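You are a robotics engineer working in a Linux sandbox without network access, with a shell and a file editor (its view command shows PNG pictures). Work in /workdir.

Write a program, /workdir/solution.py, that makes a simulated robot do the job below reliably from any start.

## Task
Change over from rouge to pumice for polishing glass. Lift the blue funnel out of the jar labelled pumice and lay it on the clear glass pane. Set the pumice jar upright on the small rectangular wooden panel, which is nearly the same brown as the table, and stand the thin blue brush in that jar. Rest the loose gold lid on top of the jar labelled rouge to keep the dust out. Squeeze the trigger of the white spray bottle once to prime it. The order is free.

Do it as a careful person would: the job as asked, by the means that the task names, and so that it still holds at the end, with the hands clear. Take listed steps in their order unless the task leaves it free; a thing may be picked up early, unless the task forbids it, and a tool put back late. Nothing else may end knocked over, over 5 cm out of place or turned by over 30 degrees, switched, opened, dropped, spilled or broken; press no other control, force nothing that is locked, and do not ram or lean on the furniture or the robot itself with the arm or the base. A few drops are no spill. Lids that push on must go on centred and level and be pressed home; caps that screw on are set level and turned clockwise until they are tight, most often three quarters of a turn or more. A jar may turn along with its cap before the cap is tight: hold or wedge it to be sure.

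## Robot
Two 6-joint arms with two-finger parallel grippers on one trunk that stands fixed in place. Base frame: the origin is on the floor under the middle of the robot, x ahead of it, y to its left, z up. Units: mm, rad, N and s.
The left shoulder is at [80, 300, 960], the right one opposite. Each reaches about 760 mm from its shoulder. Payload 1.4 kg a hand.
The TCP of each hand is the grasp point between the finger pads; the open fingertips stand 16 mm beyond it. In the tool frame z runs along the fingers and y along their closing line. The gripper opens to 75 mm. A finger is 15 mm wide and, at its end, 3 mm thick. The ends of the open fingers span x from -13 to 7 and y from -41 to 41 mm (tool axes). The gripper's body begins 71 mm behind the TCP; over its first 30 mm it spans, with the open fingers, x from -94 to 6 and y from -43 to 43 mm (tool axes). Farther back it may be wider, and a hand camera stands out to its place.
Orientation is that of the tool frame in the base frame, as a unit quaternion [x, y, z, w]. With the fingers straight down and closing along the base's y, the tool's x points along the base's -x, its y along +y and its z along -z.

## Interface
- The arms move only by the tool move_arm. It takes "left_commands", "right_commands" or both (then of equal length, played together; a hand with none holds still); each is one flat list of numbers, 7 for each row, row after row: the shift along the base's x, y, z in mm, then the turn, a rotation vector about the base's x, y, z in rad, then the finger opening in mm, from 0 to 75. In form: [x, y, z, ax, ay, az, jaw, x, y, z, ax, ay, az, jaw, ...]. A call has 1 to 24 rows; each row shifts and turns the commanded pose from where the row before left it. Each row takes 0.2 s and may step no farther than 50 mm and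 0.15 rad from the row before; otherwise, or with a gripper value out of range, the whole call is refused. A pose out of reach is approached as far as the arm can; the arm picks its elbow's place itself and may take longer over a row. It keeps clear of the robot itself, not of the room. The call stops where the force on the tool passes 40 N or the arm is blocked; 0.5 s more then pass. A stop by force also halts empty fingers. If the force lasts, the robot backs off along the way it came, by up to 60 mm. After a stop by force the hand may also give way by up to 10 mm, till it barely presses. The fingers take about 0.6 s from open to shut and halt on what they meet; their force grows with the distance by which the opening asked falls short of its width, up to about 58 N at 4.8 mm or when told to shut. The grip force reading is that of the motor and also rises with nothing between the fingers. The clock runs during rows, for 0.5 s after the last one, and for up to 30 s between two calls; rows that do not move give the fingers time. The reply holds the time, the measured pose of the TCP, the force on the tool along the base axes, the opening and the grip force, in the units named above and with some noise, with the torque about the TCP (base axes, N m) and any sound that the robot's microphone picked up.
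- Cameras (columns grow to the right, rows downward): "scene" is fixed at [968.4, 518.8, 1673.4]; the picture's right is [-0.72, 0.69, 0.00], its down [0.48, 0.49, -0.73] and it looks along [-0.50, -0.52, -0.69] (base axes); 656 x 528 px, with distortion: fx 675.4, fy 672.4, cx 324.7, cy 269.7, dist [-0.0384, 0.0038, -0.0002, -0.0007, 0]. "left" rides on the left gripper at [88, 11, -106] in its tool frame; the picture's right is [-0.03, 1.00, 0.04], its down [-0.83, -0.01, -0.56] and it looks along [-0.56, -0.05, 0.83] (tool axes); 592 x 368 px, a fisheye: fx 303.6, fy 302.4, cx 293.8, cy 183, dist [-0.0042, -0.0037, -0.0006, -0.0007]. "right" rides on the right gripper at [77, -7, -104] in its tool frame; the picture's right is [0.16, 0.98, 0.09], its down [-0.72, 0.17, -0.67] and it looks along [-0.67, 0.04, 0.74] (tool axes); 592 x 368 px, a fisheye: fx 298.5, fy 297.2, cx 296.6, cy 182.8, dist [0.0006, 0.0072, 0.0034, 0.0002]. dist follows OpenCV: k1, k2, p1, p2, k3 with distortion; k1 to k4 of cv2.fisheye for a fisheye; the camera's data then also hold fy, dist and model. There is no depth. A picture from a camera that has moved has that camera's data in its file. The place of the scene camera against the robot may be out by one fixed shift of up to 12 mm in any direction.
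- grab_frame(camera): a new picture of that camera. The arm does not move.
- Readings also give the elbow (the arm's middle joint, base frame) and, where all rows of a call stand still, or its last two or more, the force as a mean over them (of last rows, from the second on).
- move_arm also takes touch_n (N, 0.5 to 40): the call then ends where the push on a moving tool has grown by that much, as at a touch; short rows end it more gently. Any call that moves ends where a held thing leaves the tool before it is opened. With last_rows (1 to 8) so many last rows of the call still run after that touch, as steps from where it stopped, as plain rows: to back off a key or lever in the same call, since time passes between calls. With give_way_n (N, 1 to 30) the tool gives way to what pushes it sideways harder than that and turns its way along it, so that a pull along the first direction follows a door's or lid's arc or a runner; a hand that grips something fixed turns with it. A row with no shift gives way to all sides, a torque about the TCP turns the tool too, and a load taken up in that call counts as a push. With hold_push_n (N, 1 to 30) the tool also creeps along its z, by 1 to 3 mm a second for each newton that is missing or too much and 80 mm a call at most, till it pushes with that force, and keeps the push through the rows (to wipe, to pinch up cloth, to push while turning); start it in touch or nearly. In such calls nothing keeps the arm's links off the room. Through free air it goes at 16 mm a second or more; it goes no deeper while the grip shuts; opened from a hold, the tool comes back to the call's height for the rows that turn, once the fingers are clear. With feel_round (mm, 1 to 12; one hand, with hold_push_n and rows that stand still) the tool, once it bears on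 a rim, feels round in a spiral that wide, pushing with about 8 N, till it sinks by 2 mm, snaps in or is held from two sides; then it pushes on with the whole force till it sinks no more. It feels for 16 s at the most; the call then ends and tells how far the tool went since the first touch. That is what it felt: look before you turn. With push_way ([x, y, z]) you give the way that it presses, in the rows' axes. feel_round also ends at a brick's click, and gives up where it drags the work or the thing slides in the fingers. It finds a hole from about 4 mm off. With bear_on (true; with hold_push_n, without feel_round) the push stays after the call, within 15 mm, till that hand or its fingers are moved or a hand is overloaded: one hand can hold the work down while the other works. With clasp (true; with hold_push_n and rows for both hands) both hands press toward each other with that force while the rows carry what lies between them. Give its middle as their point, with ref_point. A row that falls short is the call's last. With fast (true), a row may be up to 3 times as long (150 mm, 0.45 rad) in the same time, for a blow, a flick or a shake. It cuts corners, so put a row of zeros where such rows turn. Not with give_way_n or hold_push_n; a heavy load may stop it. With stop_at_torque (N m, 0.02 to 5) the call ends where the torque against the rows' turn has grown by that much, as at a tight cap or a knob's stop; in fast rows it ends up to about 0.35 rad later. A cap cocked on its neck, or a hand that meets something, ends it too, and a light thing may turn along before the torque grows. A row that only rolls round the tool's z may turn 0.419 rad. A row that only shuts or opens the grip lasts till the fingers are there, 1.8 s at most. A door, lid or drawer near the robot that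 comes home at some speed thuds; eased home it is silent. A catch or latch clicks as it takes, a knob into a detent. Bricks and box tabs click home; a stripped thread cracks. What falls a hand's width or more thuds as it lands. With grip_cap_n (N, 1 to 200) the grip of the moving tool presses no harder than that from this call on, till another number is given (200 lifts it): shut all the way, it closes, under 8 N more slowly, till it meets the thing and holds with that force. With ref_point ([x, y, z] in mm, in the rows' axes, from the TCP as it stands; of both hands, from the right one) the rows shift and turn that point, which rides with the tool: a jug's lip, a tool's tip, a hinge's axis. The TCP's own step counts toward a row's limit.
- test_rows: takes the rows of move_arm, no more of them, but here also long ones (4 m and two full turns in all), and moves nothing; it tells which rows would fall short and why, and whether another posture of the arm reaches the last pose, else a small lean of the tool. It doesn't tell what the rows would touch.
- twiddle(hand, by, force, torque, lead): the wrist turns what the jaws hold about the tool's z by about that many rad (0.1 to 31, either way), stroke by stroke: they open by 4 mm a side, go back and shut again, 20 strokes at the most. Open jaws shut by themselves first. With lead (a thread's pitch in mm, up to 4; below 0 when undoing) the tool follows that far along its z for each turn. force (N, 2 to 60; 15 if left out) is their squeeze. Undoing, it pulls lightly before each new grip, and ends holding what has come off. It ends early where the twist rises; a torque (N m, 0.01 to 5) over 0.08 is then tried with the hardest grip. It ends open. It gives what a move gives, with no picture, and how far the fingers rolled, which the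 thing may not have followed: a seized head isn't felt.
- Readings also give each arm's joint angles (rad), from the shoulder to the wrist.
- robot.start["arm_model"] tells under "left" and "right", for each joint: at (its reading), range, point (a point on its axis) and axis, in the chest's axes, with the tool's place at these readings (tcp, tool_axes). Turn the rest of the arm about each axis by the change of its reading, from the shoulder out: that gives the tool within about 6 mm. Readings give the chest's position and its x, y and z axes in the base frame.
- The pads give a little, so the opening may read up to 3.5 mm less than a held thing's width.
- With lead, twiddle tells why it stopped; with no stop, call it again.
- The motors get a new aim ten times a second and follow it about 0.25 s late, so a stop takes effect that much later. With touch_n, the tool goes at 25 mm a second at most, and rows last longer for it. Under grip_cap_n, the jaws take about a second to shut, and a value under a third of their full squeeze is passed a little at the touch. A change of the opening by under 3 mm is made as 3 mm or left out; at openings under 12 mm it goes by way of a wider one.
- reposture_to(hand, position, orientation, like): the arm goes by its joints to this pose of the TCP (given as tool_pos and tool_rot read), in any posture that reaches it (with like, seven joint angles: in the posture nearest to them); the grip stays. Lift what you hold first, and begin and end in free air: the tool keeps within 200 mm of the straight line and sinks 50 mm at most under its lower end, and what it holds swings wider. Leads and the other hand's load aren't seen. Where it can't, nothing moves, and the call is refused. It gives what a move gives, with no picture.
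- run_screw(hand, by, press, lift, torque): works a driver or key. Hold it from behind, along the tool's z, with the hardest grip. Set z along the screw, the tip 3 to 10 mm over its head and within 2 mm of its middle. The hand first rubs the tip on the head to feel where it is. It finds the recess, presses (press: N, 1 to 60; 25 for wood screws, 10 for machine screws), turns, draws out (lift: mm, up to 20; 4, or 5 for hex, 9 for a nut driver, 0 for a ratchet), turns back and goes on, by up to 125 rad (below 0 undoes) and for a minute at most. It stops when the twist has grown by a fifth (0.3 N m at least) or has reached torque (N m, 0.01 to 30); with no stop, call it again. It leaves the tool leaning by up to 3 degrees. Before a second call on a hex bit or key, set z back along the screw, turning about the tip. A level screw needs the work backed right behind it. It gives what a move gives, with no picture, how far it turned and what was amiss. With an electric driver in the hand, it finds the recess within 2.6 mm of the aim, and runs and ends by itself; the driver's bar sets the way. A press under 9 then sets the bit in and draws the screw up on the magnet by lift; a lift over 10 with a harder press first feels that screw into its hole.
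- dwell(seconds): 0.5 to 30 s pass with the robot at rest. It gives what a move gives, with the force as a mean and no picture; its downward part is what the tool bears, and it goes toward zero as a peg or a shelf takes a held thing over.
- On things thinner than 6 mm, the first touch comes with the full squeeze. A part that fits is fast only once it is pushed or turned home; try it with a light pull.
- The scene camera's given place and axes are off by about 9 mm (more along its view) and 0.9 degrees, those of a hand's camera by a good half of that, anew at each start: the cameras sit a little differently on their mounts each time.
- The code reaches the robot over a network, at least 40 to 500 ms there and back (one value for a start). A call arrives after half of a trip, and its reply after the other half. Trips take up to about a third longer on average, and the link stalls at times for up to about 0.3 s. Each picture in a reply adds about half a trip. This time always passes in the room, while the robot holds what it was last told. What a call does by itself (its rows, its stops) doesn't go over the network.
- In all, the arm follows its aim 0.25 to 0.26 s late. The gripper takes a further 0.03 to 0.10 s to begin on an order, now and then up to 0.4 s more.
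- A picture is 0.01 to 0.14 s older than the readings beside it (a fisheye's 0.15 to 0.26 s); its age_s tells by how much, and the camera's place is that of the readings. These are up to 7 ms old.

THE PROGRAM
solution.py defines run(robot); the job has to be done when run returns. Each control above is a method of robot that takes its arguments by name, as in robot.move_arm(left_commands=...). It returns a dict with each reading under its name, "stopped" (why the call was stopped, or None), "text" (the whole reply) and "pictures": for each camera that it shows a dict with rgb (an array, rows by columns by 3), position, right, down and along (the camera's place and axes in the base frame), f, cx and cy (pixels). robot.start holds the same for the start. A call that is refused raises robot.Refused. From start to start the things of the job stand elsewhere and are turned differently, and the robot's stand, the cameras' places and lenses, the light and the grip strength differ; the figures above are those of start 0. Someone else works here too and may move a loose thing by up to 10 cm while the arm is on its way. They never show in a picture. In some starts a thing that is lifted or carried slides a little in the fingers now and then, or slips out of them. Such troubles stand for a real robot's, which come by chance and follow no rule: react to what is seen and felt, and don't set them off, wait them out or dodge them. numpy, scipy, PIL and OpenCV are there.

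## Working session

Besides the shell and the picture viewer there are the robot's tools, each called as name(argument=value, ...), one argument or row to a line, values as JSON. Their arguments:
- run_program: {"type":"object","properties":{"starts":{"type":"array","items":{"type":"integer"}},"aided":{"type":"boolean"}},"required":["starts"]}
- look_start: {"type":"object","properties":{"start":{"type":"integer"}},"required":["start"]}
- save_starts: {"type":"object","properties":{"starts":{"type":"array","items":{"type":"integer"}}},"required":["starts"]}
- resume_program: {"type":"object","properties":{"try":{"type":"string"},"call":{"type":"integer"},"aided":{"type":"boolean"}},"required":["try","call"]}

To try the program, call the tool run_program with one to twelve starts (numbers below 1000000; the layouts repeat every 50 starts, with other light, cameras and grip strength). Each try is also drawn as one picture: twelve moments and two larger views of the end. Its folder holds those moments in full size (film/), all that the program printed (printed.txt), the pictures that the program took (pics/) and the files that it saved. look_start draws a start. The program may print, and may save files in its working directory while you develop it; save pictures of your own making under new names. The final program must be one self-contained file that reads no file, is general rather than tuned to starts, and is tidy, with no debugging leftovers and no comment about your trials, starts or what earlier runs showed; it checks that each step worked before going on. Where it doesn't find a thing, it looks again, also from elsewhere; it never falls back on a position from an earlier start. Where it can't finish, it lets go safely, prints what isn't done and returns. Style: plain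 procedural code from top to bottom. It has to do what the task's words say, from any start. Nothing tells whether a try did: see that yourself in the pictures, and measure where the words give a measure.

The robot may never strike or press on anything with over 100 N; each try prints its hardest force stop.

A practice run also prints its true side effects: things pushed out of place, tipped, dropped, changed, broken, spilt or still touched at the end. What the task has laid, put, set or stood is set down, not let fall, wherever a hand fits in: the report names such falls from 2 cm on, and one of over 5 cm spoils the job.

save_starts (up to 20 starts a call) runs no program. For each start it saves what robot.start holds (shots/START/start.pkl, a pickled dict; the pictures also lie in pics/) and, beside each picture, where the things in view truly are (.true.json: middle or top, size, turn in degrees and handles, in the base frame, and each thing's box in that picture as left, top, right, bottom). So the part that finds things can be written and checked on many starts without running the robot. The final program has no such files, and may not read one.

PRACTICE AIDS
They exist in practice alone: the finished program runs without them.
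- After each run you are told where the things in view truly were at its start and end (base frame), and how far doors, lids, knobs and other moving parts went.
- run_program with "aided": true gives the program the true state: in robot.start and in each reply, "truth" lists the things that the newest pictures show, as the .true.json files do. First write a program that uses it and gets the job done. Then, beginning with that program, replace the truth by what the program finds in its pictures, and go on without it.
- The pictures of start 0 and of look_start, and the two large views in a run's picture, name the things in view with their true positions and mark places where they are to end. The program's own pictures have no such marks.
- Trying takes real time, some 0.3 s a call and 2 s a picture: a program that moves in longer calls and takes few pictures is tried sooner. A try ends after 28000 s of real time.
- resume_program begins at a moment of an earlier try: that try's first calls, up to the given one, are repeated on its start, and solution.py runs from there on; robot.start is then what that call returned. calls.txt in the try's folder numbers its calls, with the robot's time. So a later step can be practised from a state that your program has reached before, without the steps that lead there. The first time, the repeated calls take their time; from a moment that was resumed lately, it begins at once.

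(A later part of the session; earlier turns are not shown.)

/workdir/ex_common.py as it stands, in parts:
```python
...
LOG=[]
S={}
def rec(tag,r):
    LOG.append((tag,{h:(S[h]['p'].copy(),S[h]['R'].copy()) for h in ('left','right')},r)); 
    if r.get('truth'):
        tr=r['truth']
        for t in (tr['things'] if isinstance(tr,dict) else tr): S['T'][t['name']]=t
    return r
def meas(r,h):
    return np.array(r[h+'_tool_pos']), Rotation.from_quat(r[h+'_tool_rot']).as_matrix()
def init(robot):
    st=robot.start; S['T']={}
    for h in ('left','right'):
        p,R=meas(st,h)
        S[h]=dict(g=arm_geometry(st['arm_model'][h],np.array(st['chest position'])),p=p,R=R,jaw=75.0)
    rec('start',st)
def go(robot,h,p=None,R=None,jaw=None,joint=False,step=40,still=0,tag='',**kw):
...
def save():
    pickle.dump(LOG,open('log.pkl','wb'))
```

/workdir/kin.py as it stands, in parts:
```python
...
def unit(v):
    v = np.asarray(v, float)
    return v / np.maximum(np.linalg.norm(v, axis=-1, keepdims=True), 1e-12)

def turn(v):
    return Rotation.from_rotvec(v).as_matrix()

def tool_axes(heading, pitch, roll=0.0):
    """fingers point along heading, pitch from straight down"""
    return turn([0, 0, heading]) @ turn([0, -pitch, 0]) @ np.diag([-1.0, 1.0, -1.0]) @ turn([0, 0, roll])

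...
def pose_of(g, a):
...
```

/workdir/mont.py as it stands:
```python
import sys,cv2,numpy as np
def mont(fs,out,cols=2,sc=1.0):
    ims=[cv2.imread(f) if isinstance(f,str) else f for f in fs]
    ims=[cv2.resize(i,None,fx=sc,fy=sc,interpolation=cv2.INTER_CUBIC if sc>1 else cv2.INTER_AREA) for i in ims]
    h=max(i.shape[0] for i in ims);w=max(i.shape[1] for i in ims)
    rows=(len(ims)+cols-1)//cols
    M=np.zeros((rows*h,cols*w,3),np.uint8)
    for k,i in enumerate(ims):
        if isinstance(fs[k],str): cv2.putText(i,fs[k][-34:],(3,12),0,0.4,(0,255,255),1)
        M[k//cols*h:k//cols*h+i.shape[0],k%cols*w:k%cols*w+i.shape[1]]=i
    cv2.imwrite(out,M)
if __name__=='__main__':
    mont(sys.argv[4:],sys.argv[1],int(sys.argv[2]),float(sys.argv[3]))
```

View /workdir/v/a.png

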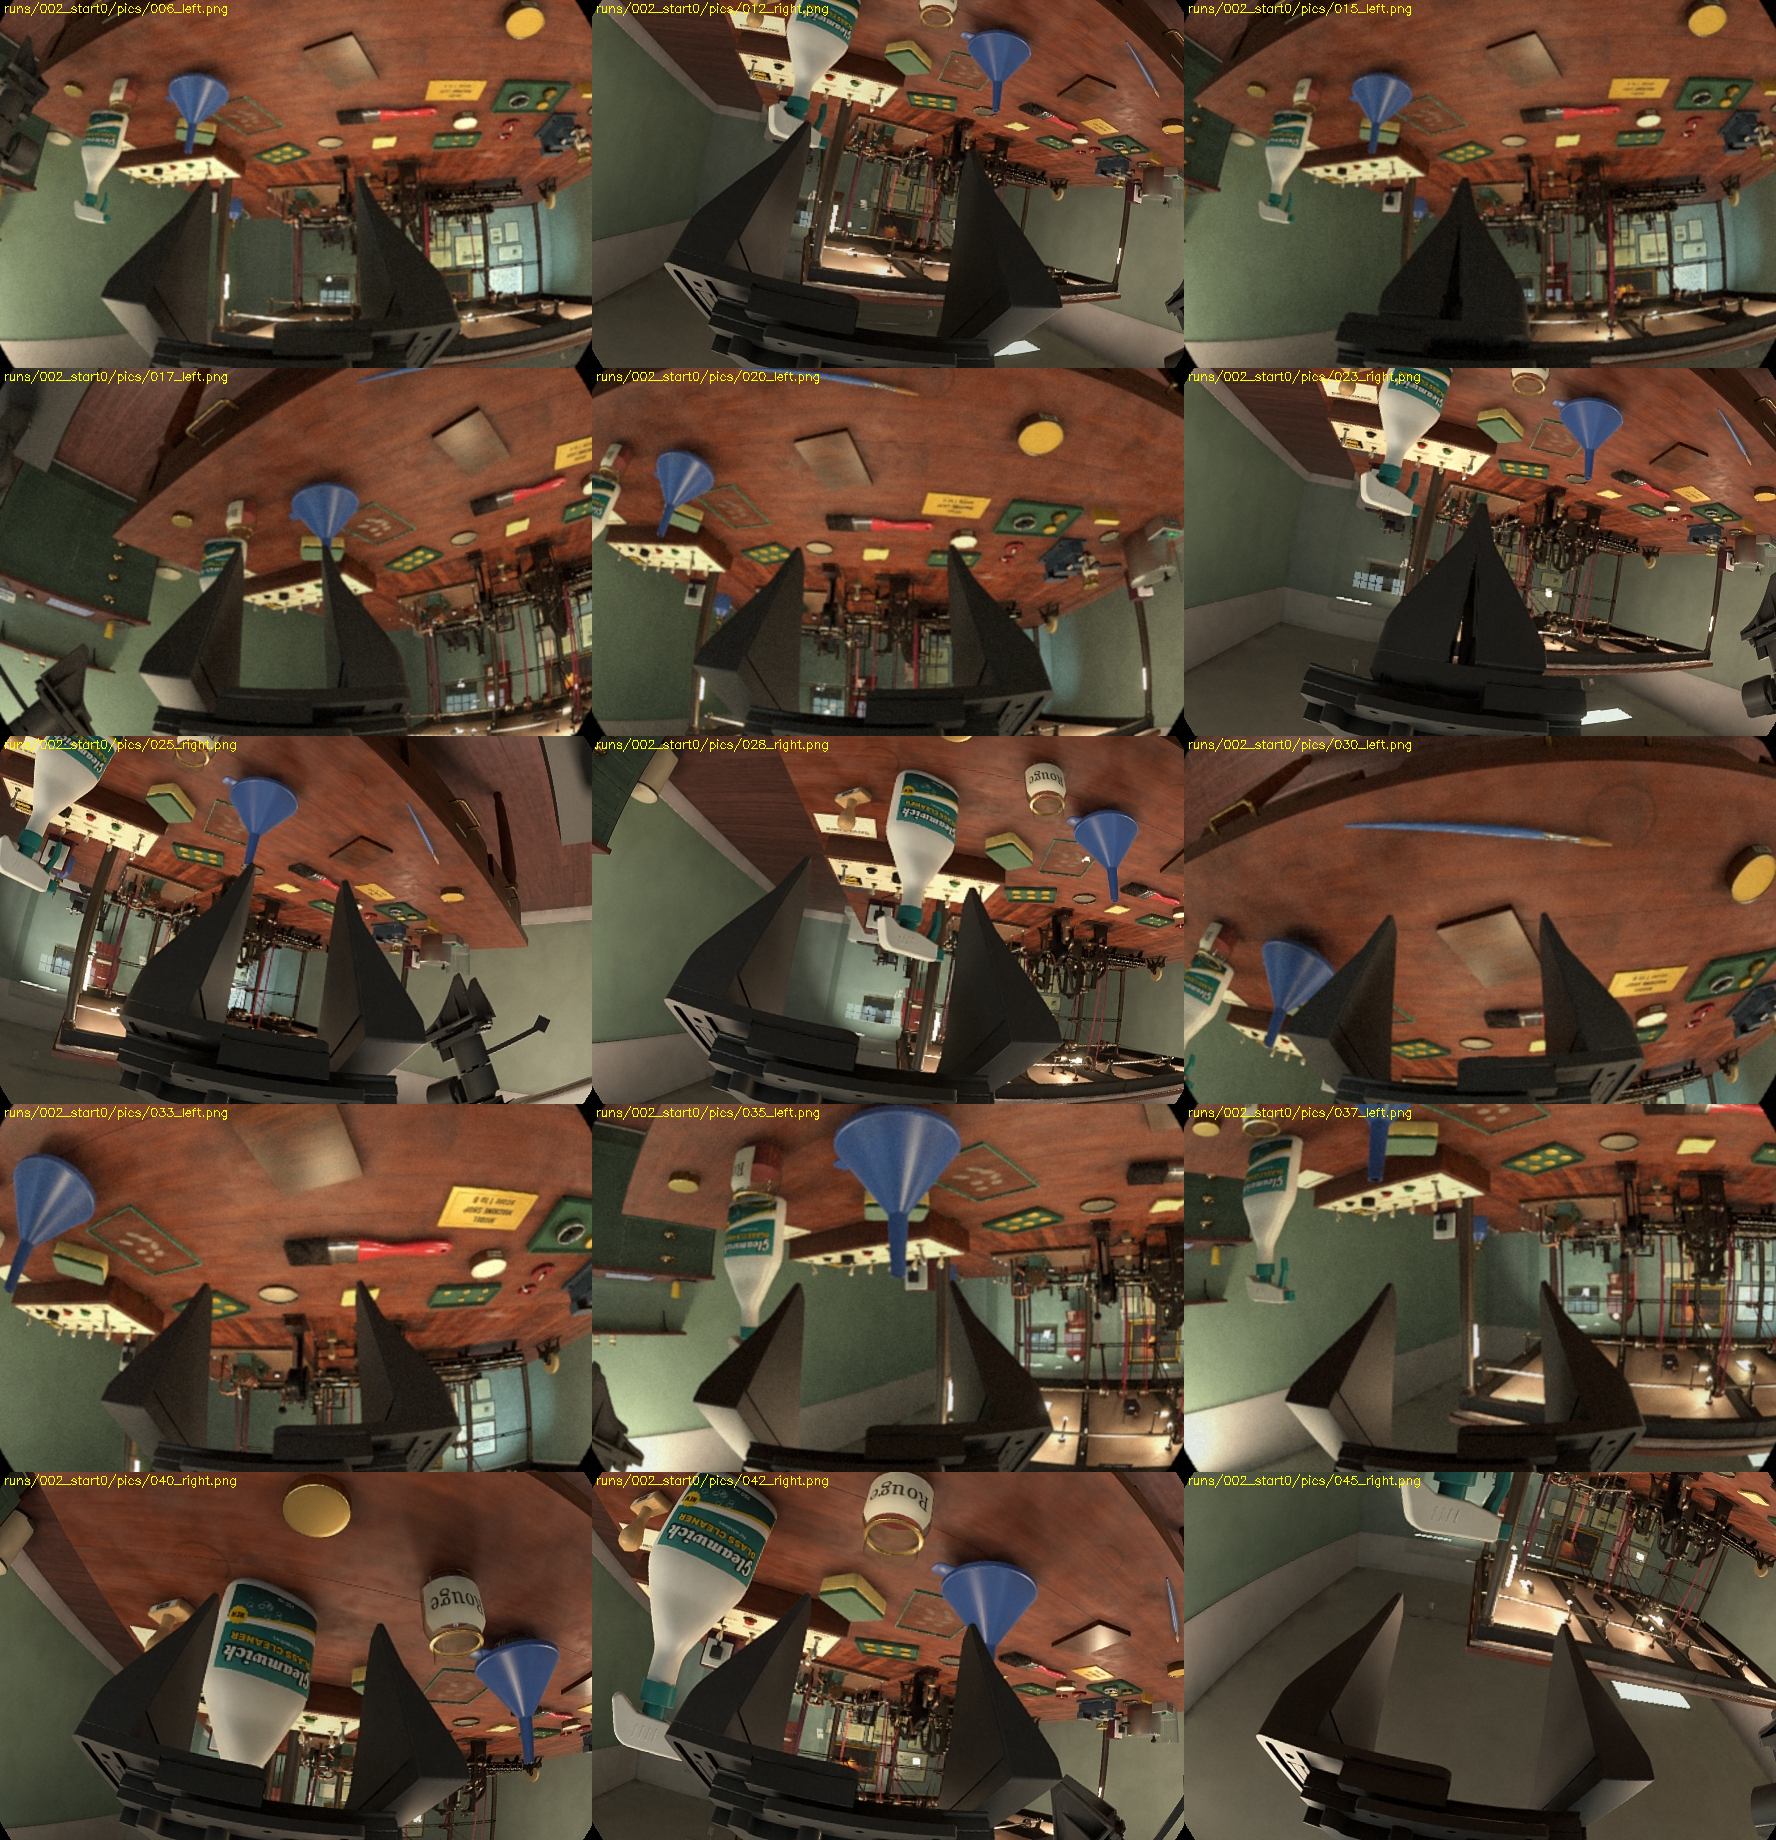

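```bash
cd /workdir && cat > cam.py <<'E'
import numpy as np, cv2
from kin import *
def cam_axes(c): return np.column_stack([c['right'],c['down'],c['along']])
def project(c,P):
    v=(np.asarray(P,float)-c['position'])@cam_axes(c)
    k=c.get('dist',np.zeros(5))
    if c.get('model')=='fisheye':
        r=np.maximum(np.hypot(v[...,0],v[...,1]),1e-9); t=np.arctan2(r,v[...,2]); t2=t*t
        s=t*(1+t2*(k[0]+t2*(k[1]+t2*(k[2]+t2*k[3]))))/r
        x,y=v[...,0]*s,v[...,1]*s
    else:
        z=np.maximum(v[...,2],1); a,b=v[...,0]/z,v[...,1]/z; r2=a*a+b*b
        s=1+r2*(k[0]+r2*(k[1]+r2*k[4]))
        x=a*s+2*k[2]*a*b+k[3]*(r2+2*a*a); y=b*s+k[2]*(r2+2*b*b)+2*k[3]*a*b
    return np.stack([c['cx']+c['f']*x,c['cy']+c.get('fy',c['f'])*y],-1)
def rays(c,px):
    px=np.asarray(px,float); x=(px[...,0]-c['cx'])/c['f']; y=(px[...,1]-c['cy'])/c.get('fy',c['f'])
    k=c.get('dist',np.zeros(5))
    if c.get('model')=='fisheye':
        r=np.maximum(np.hypot(x,y),1e-9); t=r
        for _ in range(6):
            t2=t*t; t=r/(1+t2*(k[0]+t2*(k[1]+t2*(k[2]+t2*k[3]))))
        v=np.stack([x/r*np.sin(t),y/r*np.sin(t),np.cos(t)],-1)
    else:
        a,b=x,y
        for _ in range(6):
            r2=a*a+b*b; s=1+r2*(k[0]+r2*(k[1]+r2*k[4]))
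            a,b=(x-2*k[2]*a*b-k[3]*(r2+2*a*a))/s,(y-k[2]*(r2+2*b*b)-2*k[3]*a*b)/s
        v=unit(np.stack([a,b,np.ones_like(a)],-1))
    return v@cam_axes(c).T
def moved(c,d):
    A=turn(d[3:])@cam_axes(c); o=dict(c); o.update(position=c['position']+d[:3],right=A[:,0],down=A[:,1],along=A[:,2]); return o
def shape_pts(t):
    n=t['name']
    if 'size' not in t or t.get('tilt',0)>2: return None
    s=np.array(t['size'])/2; c=np.array(t['centre']); R=turn([0,0,np.radians(t['yaw'])])
    if n in('spare glass pane','spare floor panel','brass title plate','index card'):
        return c+np.array([[i,j,k] for i in(-1,1) for j in(-1,1) for k in(-1,1)])*s@R.T
    a=np.linspace(0,6.283,48); ring=lambda r,z:np.c_[r*np.cos(a),r*np.sin(a),a*0+z]
    if n in('lid','open tin of wax'): return c+np.r_[ring(s[0],-s[2]),ring(s[0],s[2])]
    if n.startswith('jar'): return c+np.r_[ring(28,-37),ring(28,18),ring(22,39)]
def true_cam(c,truth):
    from scipy.optimize import least_squares
    H,W=c['rgb'].shape[:2]
    L=[(shape_pts(t),np.array(t['box'],float)) for t in truth if 'box' in t and shape_pts(t) is not None]
    L=[(p,b) for p,b in L if b[0]>0 and b[1]>0 and b[2]<W and b[3]<H]
    def res(d):
        cc=moved(c,d); r=[d[:3]/15,d[3:]/0.1]
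        for p,b in L:
            u=project(cc,p); r.append(np.r_[u.min(0),u.max(0)]-b)
        return np.concatenate(r)
    s=least_squares(res,np.zeros(6),x_scale=[1,1,1,.003,.003,.003],loss='soft_l1')
    return moved(c,s.x),s.x,len(L),np.sqrt(np.mean(s.fun**2))
E
python3 - <<'E'
import pickle,json
from cam import *
from mont import mont
np.set_printoptions(precision=1,suppress=True)
L=pickle.load(open('runs/002_start0/log.pkl','rb'))
ims=[]
for i,(tag,cmd,r) in enumerate(L):
    if tag=='pic':
        (h,c),=r['pictures'].items()
        if i==5: print(r['truth'][:3], r['taken'])
        cc,d,n,e=true_cam(c,r['truth'])
        print(i,h,n,round(e,2),d[:3],np.degrees(d[3:]), np.degrees(cam_axes(c).T@d[3:]))
        im=c['rgb'][...,::-1].copy()
        for t in r['truth']:
            if 'box' in t: b=t['box']; cv2.rectangle(im,b[:2],b[2:],(255,0,255),1)
            u=project(c,t['centre']); cv2.circle(im,u.astype(int),2,(0,255,0),-1)
        ims.append(im)
mont([ims[k] for k in (4,9,13,16)],'v/a.png',2,1.3)
E
```

```text
[{'name': 'spray bottle trigger', 'centre': [627.0, -275.0, 1105.0], 'handles': [[630.0, -268.0, 1100.0]], 'moves': 'turns', 'axis': [-0.9, 0.44, 0.0], 'pivot': [625.0, -278.0, 1128.0], 'now': -0.0, 'shut_open': [0.0, 20.0]}, {'name': 'funnel', 'centre': [572.0, -18.0, 968.0], 'size': [135.0, 115.0, 125.0], 'yaw': -88.0, 'tilt': 1, 'foot_top_z': [904.0, 1032.0]}, {'name': 'spare glass pane', 'centre': [734.0, 19.0, 882.0], 'size': [150.0, 110.0, 5.0], 'yaw': 15.0, 'tilt': 0, 'foot_top_z': [880.0, 885.0]}] 
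5 left 0 0.0 [0. 0. 0.] [0. 0. 0.] [0. 0. 0.]
10 right 0 0.0 [0. 0. 0.] [0. 0. 0.] [0. 0. 0.]
11 scene 0 0.0 [0. 0. 0.] [0. 0. 0.] [0. 0. 0.]
13 left 0 0.0 [0. 0. 0.] [0. 0. 0.] [0. 0. 0.]
15 left 0 0.0 [0. 0. 0.] [0. 0. 0.] [0. 0. 0.]
17 left 0 0.0 [0. 0. 0.] [0. 0. 0.] [0. 0. 0.]
19 right 0 0.0 [0. 0. 0.] [0. 0. 0.] [0. 0. 0.]
21 right 0 0.0 [0. 0. 0.] [0. 0. 0.] [0. 0. 0.]
23 right 0 0.0 [0. 0. 0.] [0. 0. 0.] [0. 0. 0.]
25 left 0 0.0 [0. 0. 0.] [0. 0. 0.] [0. 0. 0.]
27 left 0 0.0 [0. 0. 0.] [0. 0. 0.] [0. 0. 0.]
29 left 0 0.0 [0. 0. 0.] [0. 0. 0.] [0. 0. 0.]
31 left 0 0.0 [0. 0. 0.] [0. 0. 0.] [0. 0. 0.]
33 right 0 0.0 [0. 0. 0.] [0. 0. 0.] [0. 0. 0.]
35 right 0 0.0 [0. 0. 0.] [0. 0. 0.] [0. 0. 0.]
37 right 0 0.0 [0. 0. 0.] [0. 0. 0.] [0. 0. 0.]
38 scene 0 0.0 [0. 0. 0.] [0. 0. 0.] [0. 0. 0.]
```

View /workdir/v/a.png

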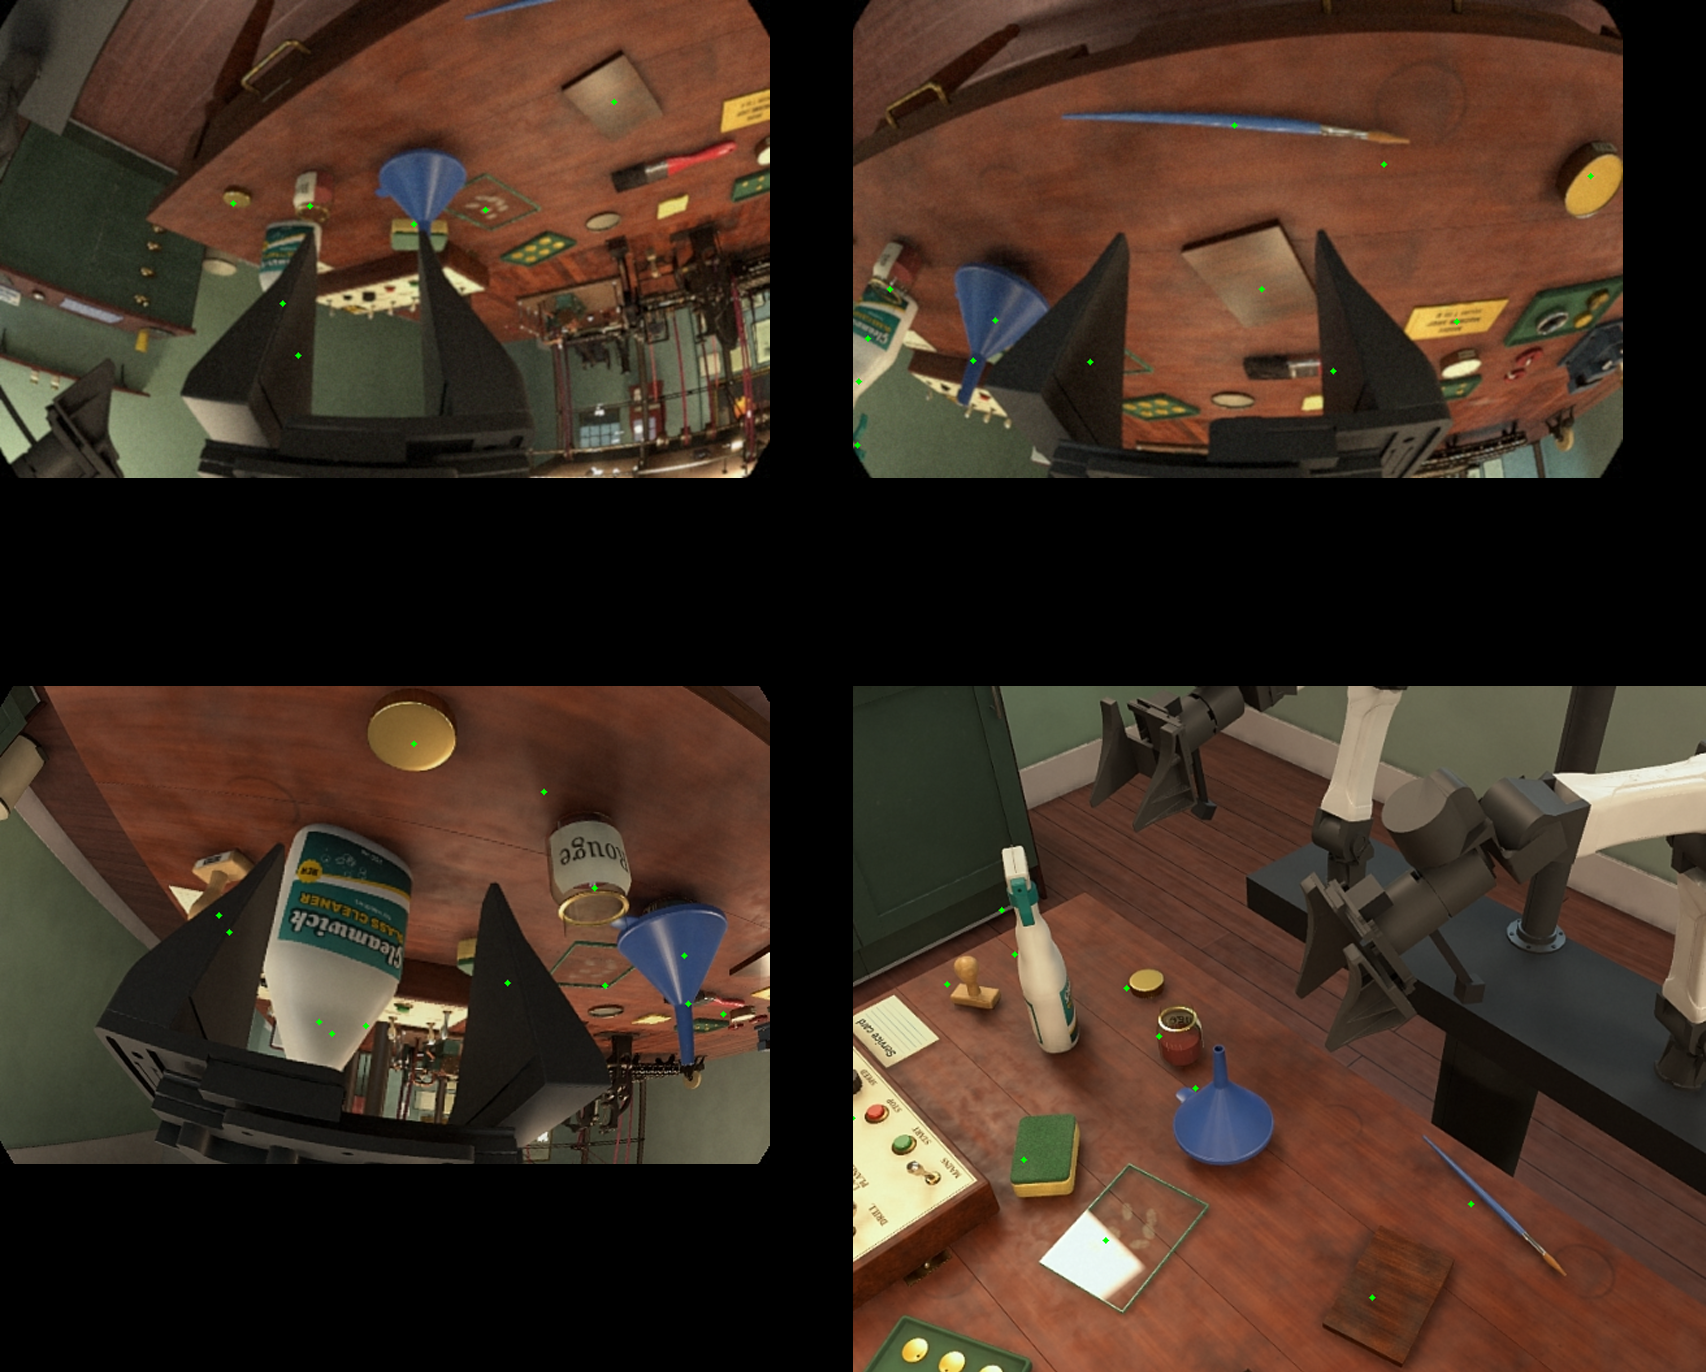

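```bash
cd /workdir && cat > ex2.py <<'E'
def run(robot):
    init(robot); T=S['T']
    def pic(c,tag=''):
        rec('pic '+tag,robot.grab_frame(camera=c)); print('PIC',len(LOG)-1,c,tag)
    def show(n): print('   ',T[n])
    try:
        tz=T['lid']['foot_top_z'][0]
        for h,sg in (('left',1),('right',-1)):
            go(robot,h,[290,300*sg,1010],tool_axes(0,0),tag='up')
            go(robot,h,*pose_of(S[h]['g'],[-0.2*sg,-0.2,1.2,1.72,0,0]),joint=True,tag='survey')
            pic(h,'survey')
        # finger shape
        go(robot,'left',[330,40,1130],tool_axes(-1.57,1.2),joint=True,tag='showhand')
        go(robot,'right',[230,-110,1120],tool_axes(0.9,1.2),joint=True,tag='seehand')
        pic('right','hand'); pic('scene')
        for h,sg in (('left',1),('right',-1)):
            go(robot,h,*pose_of(S[h]['g'],[-0.2*sg,-0.2,1.2,1.72,0,0]),joint=True,tag='survey')
        h='right'
        b=T['spray bottle']; hd=np.radians(b['yaw']+90); R=tool_axes(hd,np.pi/2)
        c=np.array([*b['centre'][:2],tz+218])+R[:,1]*15
        for d in (140,80,45):
            go(robot,h,c-R[:,2]*d,R,joint=d>100,tag='bottle'); pic(h,'bottle')
        pic('scene')
        go(robot,h,c-R[:,2]*150,R,tag='back')
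        # lid
        c=np.array(T['lid']['centre']); R=tool_axes(0,0.45)
        g=np.array([c[0],c[1],tz+11])-R[:,2]*8
        go(robot,h,g+[-20,0,90],R,joint=True,tag='lid'); pic(h,'lid')
        go(robot,h,g+[0,0,30],R,tag='lid'); pic(h,'lid')
        go(robot,h,g+[0,0,-15],R,tag='lid touch',touch_n=4,step=4); pic(h,'lid touch')
        r=go(robot,h,tag='still',still=2)
        S[h]['p'],S[h]['R']=meas(r,h)
        go(robot,h,S[h]['p']+[0,0,3],tag='up3')
        go(robot,h,jaw=0,grip_cap_n=20,tag='shut'); pic(h,'lid shut')
        go(robot,h,S[h]['p']+[-10,0,120],tag='lift'); pic(h,'lid held'); show('lid')
        j=np.array(T['jar of rouge']['centre'])
        go(robot,h,[j[0],j[1],S[h]['p'][2]],tool_axes(0.3,0.45),tag='over'); pic(h,'over'); show('lid')
        for k in range(2):
            d=j-T['lid']['centre']; d[2]=tz+78+15-T['lid']['foot_top_z'][0]
            go(robot,h,S[h]['p']+d,tag='over2'); pic(h,'over2'); show('lid')
        go(robot,h,S[h]['p']+[0,0,-30],tag='lid down',touch_n=4,step=4); pic(h,'lid down'); show('lid')
        r=go(robot,h,jaw=62,tag='open'); S[h]['p'],S[h]['R']=meas(r,h)
        go(robot,h,S[h]['p']+[-20,0,60],tag='up'); pic(h,'lid done'); show('lid')
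        go(robot,h,*pose_of(S[h]['g'],[0,-0.2,1.2,1.72,0,0]),joint=True,tag='survey')
        # funnel
        h='left'; base=S[h]['g']['base']
        hdg=lambda c:np.arctan2(c[1]-base[1],c[0]-base[0])
        j=np.array(T['jar of pumice']['centre']); R=tool_axes(hdg(j),1.25); g=np.array([j[0],j[1],tz+132])
        go(robot,h,g-R[:,2]*110+[0,0,20],tool_axes(hdg(j),0.8),joint=True,tag='funnel'); pic(h,'funnel')
        go(robot,h,g-R[:,2]*50,R,tag='funnel'); pic(h,'funnel')
        go(robot,h,g,R,tag='funnel'); pic(h,'funnel')
        go(robot,h,jaw=0,grip_cap_n=25,tag='shut'); pic(h,'shut'); show('funnel')
        go(robot,h,g+[0,0,85],tag='lift'); pic(h,'held'); pic('scene'); show('funnel')
        c=np.array(T['spare glass pane']['centre']); R=tool_axes(hdg(c),1.25)
        go(robot,h,[c[0]-10,c[1],tz+200],R,tag='over'); pic(h,'over'); show('funnel')
        go(robot,h,[c[0],c[1],tz+135],R,tag='over'); pic(h,'over'); show('funnel')
        go(robot,h,[c[0],c[1],tz+95],R,tag='down',touch_n=4,step=4); pic(h,'down');pic('scene'); show('funnel')
        r=go(robot,h,jaw=60,tag='open'); S[h]['p'],S[h]['R']=meas(r,h)
        go(robot,h,S[h]['p']-R[:,2]*40+[0,0,70],tag='up'); pic(h,'done'); show('funnel')
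        R=tool_axes(hdg(j),0.75); g=np.array([j[0],j[1],tz+45])
        go(robot,h,g-R[:,2]*140,R,jaw=75,tag='jar'); pic(h,'jar')
        go(robot,h,g-R[:,2]*70,R,tag='jar'); pic(h,'jar')
        go(robot,h,g,R,tag='jar'); pic(h,'jar')
        go(robot,h,jaw=0,grip_cap_n=30,tag='shut'); pic(h,'shut'); show('jar of pumice')
        go(robot,h,g+[0,0,60],tag='lift',still=2); pic(h,'held'); show('jar of pumice')
        c=np.array(T['spare floor panel']['centre']); R=tool_axes(hdg(c),0.75)
        go(robot,h,[c[0],c[1],tz+85],R,tag='over'); pic(h,'over'); show('jar of pumice')
        go(robot,h,[c[0],c[1],tz+40],R,tag='down',touch_n=4,step=4); pic(h,'down'); show('jar of pumice')
        r=go(robot,h,jaw=75,tag='open'); S[h]['p'],S[h]['R']=meas(r,h)
        go(robot,h,S[h]['p']-R[:,2]*120,tag='up'); pic(h,'done'); pic('scene'); show('jar of pumice')
        b=T['art brush']; R=tool_axes(np.radians(b['yaw']-180),0); g=np.array([*b['centre'][:2],tz+17])
        go(robot,h,g+[0,0,100],R,joint=True,jaw=40,tag='brush'); pic(h,'brush')
        go(robot,h,g+[0,0,30],R,tag='brush'); pic(h,'brush')
        r=go(robot,h,g+[0,0,-15],R,tag='touch',touch_n=4,step=4); pic(h,'brush'); S[h]['p'],S[h]['R']=meas(r,h)
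        go(robot,h,jaw=0,grip_cap_n=30,tag='shut'); pic(h,'shut'); show('art brush')
        go(robot,h,g+[-30,0,110],R,tag='lift'); pic(h,'held'); show('art brush')
        R=tool_axes(hdg(c),1.5)
        go(robot,h,[c[0]-100,c[1],tz+260],R,joint=True,tag='upright'); pic(h,'upright'); show('art brush')
        j=np.array(T['jar of pumice']['centre'])
        go(robot,h,[j[0]-5,j[1],tz+225],R,tag='over'); pic(h,'over'); pic('scene'); pic('right'); show('art brush')
        go(robot,h,[j[0]-5,j[1],tz+110],R,tag='down',touch_n=3,step=5); pic(h,'in'); show('art brush')
        r=go(robot,h,jaw=40,tag='open'); S[h]['p'],S[h]['R']=meas(r,h); pic(h,'open'); show('art brush')
        go(robot,h,S[h]['p']-R[:,2]*120+[0,0,20],tag='up'); pic(h,'done'); pic('scene'); show('art brush')
    finally:
        save()
E
cat kin.py ex_common.py ex2.py > solution.py
```

```text
(no output)
```

run_program(
  starts=[0],
  aided=true,
)

```text
start 0: the program ran to its end; ended at 134 s after 106 calls; force stops 0; side effects: pumice jar tipped; picture: runs/003_start0/film.png
truly, at the start (base frame, mm): spray bottle trigger middle [627.0, -275.0, 1105.0], turned to -0.0 degrees (shut 0.0, open 20.0); funnel middle [572.0, -18.0, 968.0], turned -88.0 degrees; spare glass pane middle [734.0, 19.0, 882.0], turned 15.0 degrees; jar of pumice middle [572.0, -8.0, 919.0], turned -88.0 degrees; spare floor panel middle [584.0, 260.0, 885.0], turned 17.0 degrees; art brush middle [421.0, 260.0, 885.0], turned 80.0 degrees; lid middle [471.0, -293.0, 887.0], turned -120.0 degrees; jar of rouge middle [519.0, -156.0, 919.0], turned -66.0 degrees; open tin of wax middle [474.0, 549.0, 890.0], turned -88.0 degrees; spares drawer middle [567.0, 402.0, 741.0], slid to 0.0 (shut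 0.0, open 330.0); spray bottle middle [611.0, -308.0, 1015.0], turned -116.0 degrees; cloth drawer middle [584.0, -138.0, 741.0], slid to 0.0 (shut 0.0, open 330.0); rubber stamp middle [659.0, -434.0, 919.0], turned -56.0 degrees; brass title plate middle [687.0, 476.0, 882.0], turned -91.0 degrees
truly, at the end (base frame, mm): spray bottle trigger middle [627.0, -275.0, 1105.0], turned to -0.0 degrees (shut 0.0, open 20.0); funnel middle [720.0, -9.0, 947.0], turned -77.0 degrees; spare glass pane middle [734.0, 19.0, 882.0], turned 15.0 degrees; jar of pumice middle [617.0, 22.0, 908.0], turned 97.0 degrees; spare floor panel middle [584.0, 260.0, 885.0], turned 17.0 degrees; art brush middle [682.0, 136.0, 886.0], turned 78.0 degrees; lid middle [519.0, -156.0, 957.0], turned -102.0 degrees; jar of rouge middle [519.0, -156.0, 919.0], turned -66.0 degrees; spray bottle middle [611.0, -308.0, 1015.0], turned -116.0 degrees; sponge middle [742.0, -122.0, 896.0]; cloth drawer middle [584.0, -138.0, 741.0], slid to 0.0 (shut 0.0, open 330.0); mains switch middle [866.0, -144.0, 954.0], turned to 48.0 degrees (shut 0.0, open 48.0); rubber stamp middle [659.0, -434.0, 919.0], turned -56.0 degrees
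truly, parts that move: spray bottle trigger turns from 0 (shut) to 20 (open) degrees: -0 at the start, -0 to -0 on the way, -0 at the end; spares drawer slides from 0 (shut) to 330 (open) mm: 0 at the start, 0 to 0 on the way, 0 at the end; cloth drawer slides from 0 (shut) to 330 (open) mm: 0 at the start, 0 to 0 on the way, 0 at the end; start button slides from 0 (shut) to 4 (open) mm: -0 at the start, -0 to -0 on the way, -0 at the end; stop button slides from 0 (shut) to 4 (open) mm: -0 at the start, -0 to -0 on the way, -0 at the end; mains switch turns from 0 (shut) to 48 (open) degrees: 48 at the start, 48 to 48 on the way, 48 at the end; speed dial turns from 0 (shut) to 90 (open) degrees: 0 at the start, 0 to 0 on the way, 0 at the end; zero button slides from 0 (shut) to 4 (open) mm: -0 at the start, -0 to -0 on the way, -0 at the end
 gap 39.7 0.1 None []
PIC 87 left brush
touch left t 113.2 cmd [421. 260. 882.] err [ 1.7  0.1 14.9] [-0.6 -0.   0.1] F [-0.7, 0.5, -0.3] gap 39.7 0.0 stopped in row 12 (left hand): the force on the tool changed by as much as was asked; the commanded pose now lies on the row's line, as far along as the tool got []
PIC 89 left brush
shut left t 115.9 cmd [422.7 260.1 896.9] err [-0.9  0.7  0. ] [-0.1  0.2 -0. ] F [-1.8, 0.6, -0.5] gap 7.4 27.7 None []
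PIC 91 left shut
    {'name': 'art brush', 'centre': [421.0, 260.0, 885.0], 'size': [225.0, 9.0, 10.0], 'yaw': 80.0, 'tilt': 0, 'foot_top_z': [880.0, 889.0]}
lift left t 117.7 cmd [ 391.  260. 1007.] err [-0.9  0.6 -6.8] [ 0.1  1.3 -0.2] F [1.2, 1.1, -1.3] gap 7.4 27.8 None []
PIC 93 left held
    {'name': 'art brush', 'centre': [388.0, 260.0, 988.0], 'size': [225.0, 9.0, 10.0], 'yaw': 81.0, 'tilt': 1, 'foot_top_z': [983.0, 992.0]}
upright left t 123.6 cmd [ 484.  260. 1140.] err [ 1.5 -0.7 -2.8] [ 0.5  0.6 -0.7] F [5.1, 0.2, 1.1] gap 7.4 27.3 None []
PIC 95 left upright
    {'name': 'art brush', 'centre': [493.0, 257.0, 1139.0], 'size': [225.0, 9.0, 10.0], 'yaw': 170.0, 'tilt': 84, 'foot_top_z': [1027.0, 1252.0]}
over left t 126.4 cmd [ 615.    6. 1105.] err [-2.   3.3  1.9] [ 0.3 -0.3 -0.7] F [-7.1, 5.6, -2.6] gap 7.4 28.3 None []
PIC 97 left over
PIC 98 scene 
PIC 99 right 
    {'name': 'art brush', 'centre': [624.0, 8.0, 1106.0], 'size': [225.0, 9.0, 10.0], 'yaw': 168.0, 'tilt': 85, 'foot_top_z': [994.0, 1219.0]}
down left t 128.8 cmd [615.   6. 990.] err [ -1.    2.6 112.5] [ 0.5 -0.  -0.8] F [-4.2, 3.1, -2.1] gap 7.4 28.4 stopped in row 3 (left hand): the force on the tool changed by as much as was asked; the commanded pose now lies on the row's line, as far along as the tool got []
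PIC 101 left in
    {'name': 'art brush', 'centre': [625.0, 8.0, 1102.0], 'size': [225.0, 9.0, 10.0], 'yaw': 166.0, 'tilt': 84, 'foot_top_z': [989.0, 1214.0]}
open left t 131.2 cmd [615.   6. 990.] err [ -0.8   3.1 112.6] [ 0.5 -0.  -0.8] F [-0.4, 0.1, 0.3] gap 40.3 0.1 None []
PIC 103 left open
    {'name': 'art brush', 'centre': [682.0, 136.0, 886.0], 'size': [225.0, 9.0, 10.0], 'yaw': 78.0, 'tilt': 36, 'foot_top_z': [875.0, 897.0]}
up left t 133.2 cmd [ 494.8   18.2 1131.1] err [ 4.3 -5.6  3.7] [-0.5  0.   0.2] F [4.9, -3.7, 1.6] gap 40.3 0.1 None []
PIC 105 left done
PIC 106 scene 
    {'name': 'art brush', 'centre': [682.0, 136.0, 886.0], 'size': [225.0, 9.0, 10.0], 'yaw': 78.0, 'tilt': 36, 'foot_top_z': [875.0, 897.0]}
```

```bash
cd /workdir; grep -v PIC runs/003_start0/printed.txt | sed -n 9,68p | sed "s/'size': \[[^]]*\], //; s/ None \[\]//; s/the force on the tool changed.*//; s/'name': //; s/'centre': //" | cut -c1-170; ls runs/003_start0/pics/*.png | xargs -n1 basename | tr '\n' ' '; python3 mont.py v/a.png 3 1 $(ls runs/003_start0/pics/*{left,right}.png | sort | sed -n 5,16p)
```

```text
bottle right t 27.4 cmd [ 491.7 -233.1 1098. ] err [ 0.2 -0.4  4.3] [ 0.4 -0.2  0.3] F [1.0, -1.9, 1.9] gap 75.0 0.1
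bottle right t 28.9 cmd [ 545.7 -259.4 1098. ] err [-4.  -1.6 -3.3] [-0.1  0.9 -0.1] F [-6.2, -1.3, -1.8] gap 75.0 0.1
bottle right t 30.3 cmd [ 577.1 -274.8 1098. ] err [-2.8 -1.1 -2.5] [-0.1  0.5 -0.1] F [-6.8, -1.5, -1.2] gap 75.0 0.0
back right t 32.4 cmd [ 482.8 -228.8 1098. ] err [3.2 1.7 1.4] [ 0.3 -0.3  0.3] F [4.4, 0.3, 1.1] gap 75.0 0.1
lid right t 36.1 cmd [ 447.5 -293.   988.2] err [-0.9  0.2  0.3] [-0.1 -0.2  0.1] F [-6.9, 0.4, -4.1] gap 75.0 0.1
lid right t 37.6 cmd [ 467.5 -293.   928.2] err [-0.  -0.3  4.6] [-0.1 -0.6 -0. ] F [-0.3, 0.6, 2.3] gap 75.0 0.1
lid touch right t 41.3 cmd [ 467.5 -293.   883.2] err [ 1.7 -0.3  5.3] [-0.1 -0.6 -0. ] F [0.4, -0.4, 2.8] gap 75.0 0.0
still right t 43.0 cmd [ 467.5 -293.   883.2] err [ 1.8 -0.1  5.3] [-0.1 -0.6 -0. ] F [-0.4, -0.5, 3.3] gap 75.0 0.1
up3 right t 44.0 cmd [ 469.3 -293.1  891.5] err [ 0.   0.  -2.9] [0. 0. 0.] F [0.4, -0.7, 0.8] gap 75.0 0.0
shut right t 47.2 cmd [ 469.3 -293.1  891.5] err [ 0.   0.2 -2.9] [0.2 0.1 0.1] F [-1.8, 0.0, 1.2] gap 46.2 16.7
lift right t 49.1 cmd [ 459.3 -293.1 1011.5] err [ -2.4   0.1 -11.9] [0.1 1.4 0. ] F [-4.8, 0.7, -4.2] gap 46.2 16.9
    {'lid', [458.0, -293.0, 998.0], 'yaw': -120.0, 'tilt': 1, 'foot_top_z': [990.0, 1006.0]}
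over right t 51.0 cmd [ 519.  -156.  1011.5] err [-3.1 -2.9 -0.4] [-0.1  0.2 -0.5] F [-9.6, -3.5, -5.6] gap 46.2 17.2
    {'lid', [516.0, -154.0, 1008.0], 'yaw': -103.0, 'tilt': 1, 'foot_top_z': [1000.0, 1016.0]}
over2 right t 52.4 cmd [ 522.  -158.   984.5] err [-2.3  0.2 -3.1] [-0.2  0.5 -0.2] F [-1.8, -2.0, 0.3] gap 46.2 16.7
    {'lid', [520.0, -153.0, 979.0], 'yaw': -103.0, 'tilt': 1, 'foot_top_z': [970.0, 987.0]}
over2 right t 53.8 cmd [ 521.  -161.   987.5] err [-1.7  1.2 -7.4] [-0.2  0.8 -0.3] F [-1.8, 0.0, -0.9] gap 46.2 16.6
    {'lid', [519.0, -154.0, 977.0], 'yaw': -103.0, 'tilt': 2, 'foot_top_z': [969.0, 986.0]}
lid down right t 55.3 cmd [ 521.  -161.   957.5] err [-2.   1.  21.7] [-0.2  0.9 -0.3] F [1.5, 0.3, 0.8] gap 46.2 17.0 stopped in row 2 (right hand): 
    {'lid', [519.0, -155.0, 977.0], 'yaw': -103.0, 'tilt': 2, 'foot_top_z': [968.0, 985.0]}
open right t 56.8 cmd [ 521.  -161.   957.5] err [-1.7  0.7 19.9] [-0.2  0.9 -0.1] F [4.3, 2.3, 1.5] gap 62.2 0.0
up right t 58.0 cmd [ 499.3 -160.3 1037.4] err [ 1.  -3.3 -8.3] [-0.2  0.8  0.2] F [-1.8, -0.5, -3.5] gap 62.2 0.0
    {'lid', [519.0, -156.0, 957.0], 'yaw': -102.0, 'tilt': 0, 'foot_top_z': [949.0, 964.0]}
survey right t 61.1 cmd [ 297.9 -300.  1117.8] err [ 3.3 -0.1  3.4] [ 0.1 -1.   0.1] F [1.7, -1.2, 4.7] gap 62.2 0.0
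funnel left t 64.1 cmd [ 482.5   45.8 1066.7] err [-1.9  0.3 -1.5] [ 0.1  0.5 -0.4] F [-4.1, 2.4, -1.8] gap 75.0 0.0
funnel left t 66.3 cmd [ 531.3   16.4 1027.8] err [ 0.6 -0.8  3.6] [-0.1 -0.4 -0.3] F [2.8, -2.0, 1.6] gap 75.0 0.0
funnel left t 67.8 cmd [ 572.   -8. 1012.] err [-0.6 -0.1  1.8] [-0.1 -0.3 -0.3] F [-8.1, 4.4, -1.6] gap 75.0 0.0
shut left t 72.2 cmd [ 572.   -8. 1012.] err [ 0.1 -0.5  0.4] [ 0.1 -0.1 -0.2] F [-3.7, 3.7, -0.5] gap 15.8 22.1
    {'funnel', [572.0, -18.0, 968.0], 'yaw': -88.0, 'tilt': 1, 'foot_top_z': [903.0, 1032.0]}
lift left t 73.9 cmd [ 572.   -8. 1097.] err [  2.4  -1.4 -20.8] [ 1.2  1.9 -0.3] F [-0.5, 0.1, -2.7] gap 15.8 22.1
    {'funnel', [573.0, -19.0, 1030.0], 'yaw': -88.0, 'tilt': 2, 'foot_top_z': [965.0, 1096.0]}
over left t 76.3 cmd [ 724.   19. 1080.] err [-36.7  -8.2  -5.5] [ 0.7  0.9 -2.5] F [4.6, -2.2, -0.2] gap 15.8 22.0
    {'funnel', [689.0, 1.0, 1028.0], 'yaw': -82.0, 'tilt': 1, 'foot_top_z': [964.0, 1093.0]}
over left t 78.2 cmd [ 734.   19. 1015.] err [-40.   -7.  -10.6] [ 1.   1.9 -2.3] F [1.2, -1.1, -0.9] gap 15.8 22.8
    {'funnel', [694.0, 3.0, 958.0], 'yaw': -82.0, 'tilt': 2, 'foot_top_z': [892.0, 1023.0]}
down left t 79.8 cmd [734.  19. 975.] err [-40.   -7.7  29.5] [ 1.   1.8 -2.3] F [-0.9, 0.6, -0.6] gap 15.8 22.1 stopped in row 2 (left hand): 
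    {'funnel', [694.0, 3.0, 958.0], 'yaw': -82.0, 'tilt': 2, 'foot_top_z': [893.0, 1024.0]}
open left t 81.7 cmd [734.  19. 975.] err [-40.2  -7.4  29.3] [ 1.   2.  -2.3] F [-5.2, 1.9, -2.1] gap 60.3 0.0
up left t 83.1 cmd [ 658.8   26.2 1086.9] err [  2.3  -1.3 -11.9] [ 0.3  0.7 -0.2] F [7.6, -3.8, 1.0] gap 60.3 0.1
    {'funnel', [694.0, 4.0, 947.0], 'yaw': -83.0, 'tilt': 0, 'foot_top_z': [885.0, 1010.0]}
jar left t 85.2 cmd [ 490.2   41.2 1027.4] err [ 4.1 -1.  -1.3] [-0.2 -0.4 -0.2] F [7.6, -4.2, 2.8] gap 75.0 0.1
jar left t 86.8 cmd [531.1  16.6 976.2] err [-3.6  2.9  0.3] [ 0.1  0.1 -0.2] F [-8.1, 5.2, -2.2] gap 75.0 0.0
jar left t 88.3 cmd [572.  -8. 925.] err [ 8.  -1.8 35.2] [-2.2 -4.8 -0. ] F [-8.1, 5.3, 2.4] gap 75.0 0.1
shut left t 92.5 cmd [572.  -8. 925.] err [ 2.  -2.3 11.9] [-1.1 -1.4 -0.3] F [-1.2, 1.5, 2.3] gap 0.0 0.1
    {'jar of pumice', [623.0, -9.0, 909.0], 'yaw': 23.0, 'tilt': 87, 'foot_top_z': [879.0, 940.0]}
lift left t 94.5 cmd [572.  -8. 985.] err [-0.1  0.2  7.6] [-0.8 -0.8 -0.2] F [-6.6, 4.0, -1.8] gap 0.0 0.1
    {'jar of pumice', [620.0, 6.0, 908.0], 'yaw': 97.0, 'tilt': 90, 'foot_top_z': [869.0, 946.0]}
over left t 97.0 cmd [584. 260. 965.] err [ 0.5  0.  -4.7] [0.  0.3 0.3] F [9.4, -1.8, 1.5] gap 0.0 0.0
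    {'jar of pumice', [620.0, 6.0, 908.0], 'yaw': 97.0, 'tilt': 90, 'foot_top_z': [869.0, 946.0]}
down left t 99.2 cmd [584. 260. 920.] err [-0.6  1.5 28.1] [0.  0.1 0.3] F [2.7, -0.4, -0.1] gap 0.0 0.0 stopped in row 5 (left hand): 
    {'jar of pumice', [620.0, 6.0, 908.0], 'yaw': 97.0, 'tilt': 90, 'foot_top_z': [869.0, 946.0]}
open left t 101.1 cmd [584. 260. 920.] err [-0.4  0.2 27.9] [0.1 0.1 0.1] F [-1.3, 0.4, -1.1] gap 74.6 0.2
up left t 102.5 cmd [ 502.   266.4 1035.7] err [ 4.2 -0.2  1.7] [-0.  -0.5 -0. ] F [0.3, 0.7, -2.1] gap 74.6 0.0
    {'jar of pumice', [620.0, 6.0, 908.0], 'yaw': 97.0, 'tilt': 90, 'foot_top_z': [869.0, 946.0]}
brush left t 108.1 cmd [421. 260. 997.] err [-0.   1.1  4.3] [-0.6  0.2  0.3] F [-5.6, 2.1, -4.0] gap 39.7 0.1
brush left t 109.6 cmd [421. 260. 927.] err [2.7 0.2 8.7] [-0.8 -0.5  0.3] F [3.8, -0.4, 2.6] gap 39.7 0.1
touch left t 113.2 cmd [421. 260. 882.] err [ 1.7  0.1 14.9] [-0.6 -0.   0.1] F [-0.7, 0.5, -0.3] gap 39.7 0.0 stopped in row 12 (left hand): 
shut left t 115.9 cmd [422.7 260.1 896.9] err [-0.9  0.7  0. ] [-0.1  0.2 -0. ] F [-1.8, 0.6, -0.5] gap 7.4 27.7
    {'art brush', [421.0, 260.0, 885.0], 'yaw': 80.0, 'tilt': 0, 'foot_top_z': [880.0, 889.0]}
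lift left t 117.7 cmd [ 391.  260. 1007.] err [-0.9  0.6 -6.8] [ 0.1  1.3 -0.2] F [1.2, 1.1, -1.3] gap 7.4 27.8
000_left.png 000_right.png 000_scene.png 003_left.png 007_right.png 011_right.png 012_scene.png 017_right.png 020_right.png 022_right.png 023_scene.png 027_right.png 029_right.png 032_right.png 037_right.png 039_right.png 041_right.png 044_right.png 046_right.png 048_right.png 052_right.png 056_left.png 058_left.png 060_left.png 063_left.png 065_left.png 066_scene.png 068_left.png 070_left.png 073_left.png 074_scene.png 077_left.png 079_left.png 082_left.png 084_left.png 087_left.png 089_left.png 091_left.png 094_left.png 097_left.png 098_scene.png 100_left.png 103_left.png 105_left.png 108_left.png 110_left.png 113_left.png 115_left.png 116_scene.png 117_right.png 119_left.png 121_left.png 123_left.png 124_scene.png 
```

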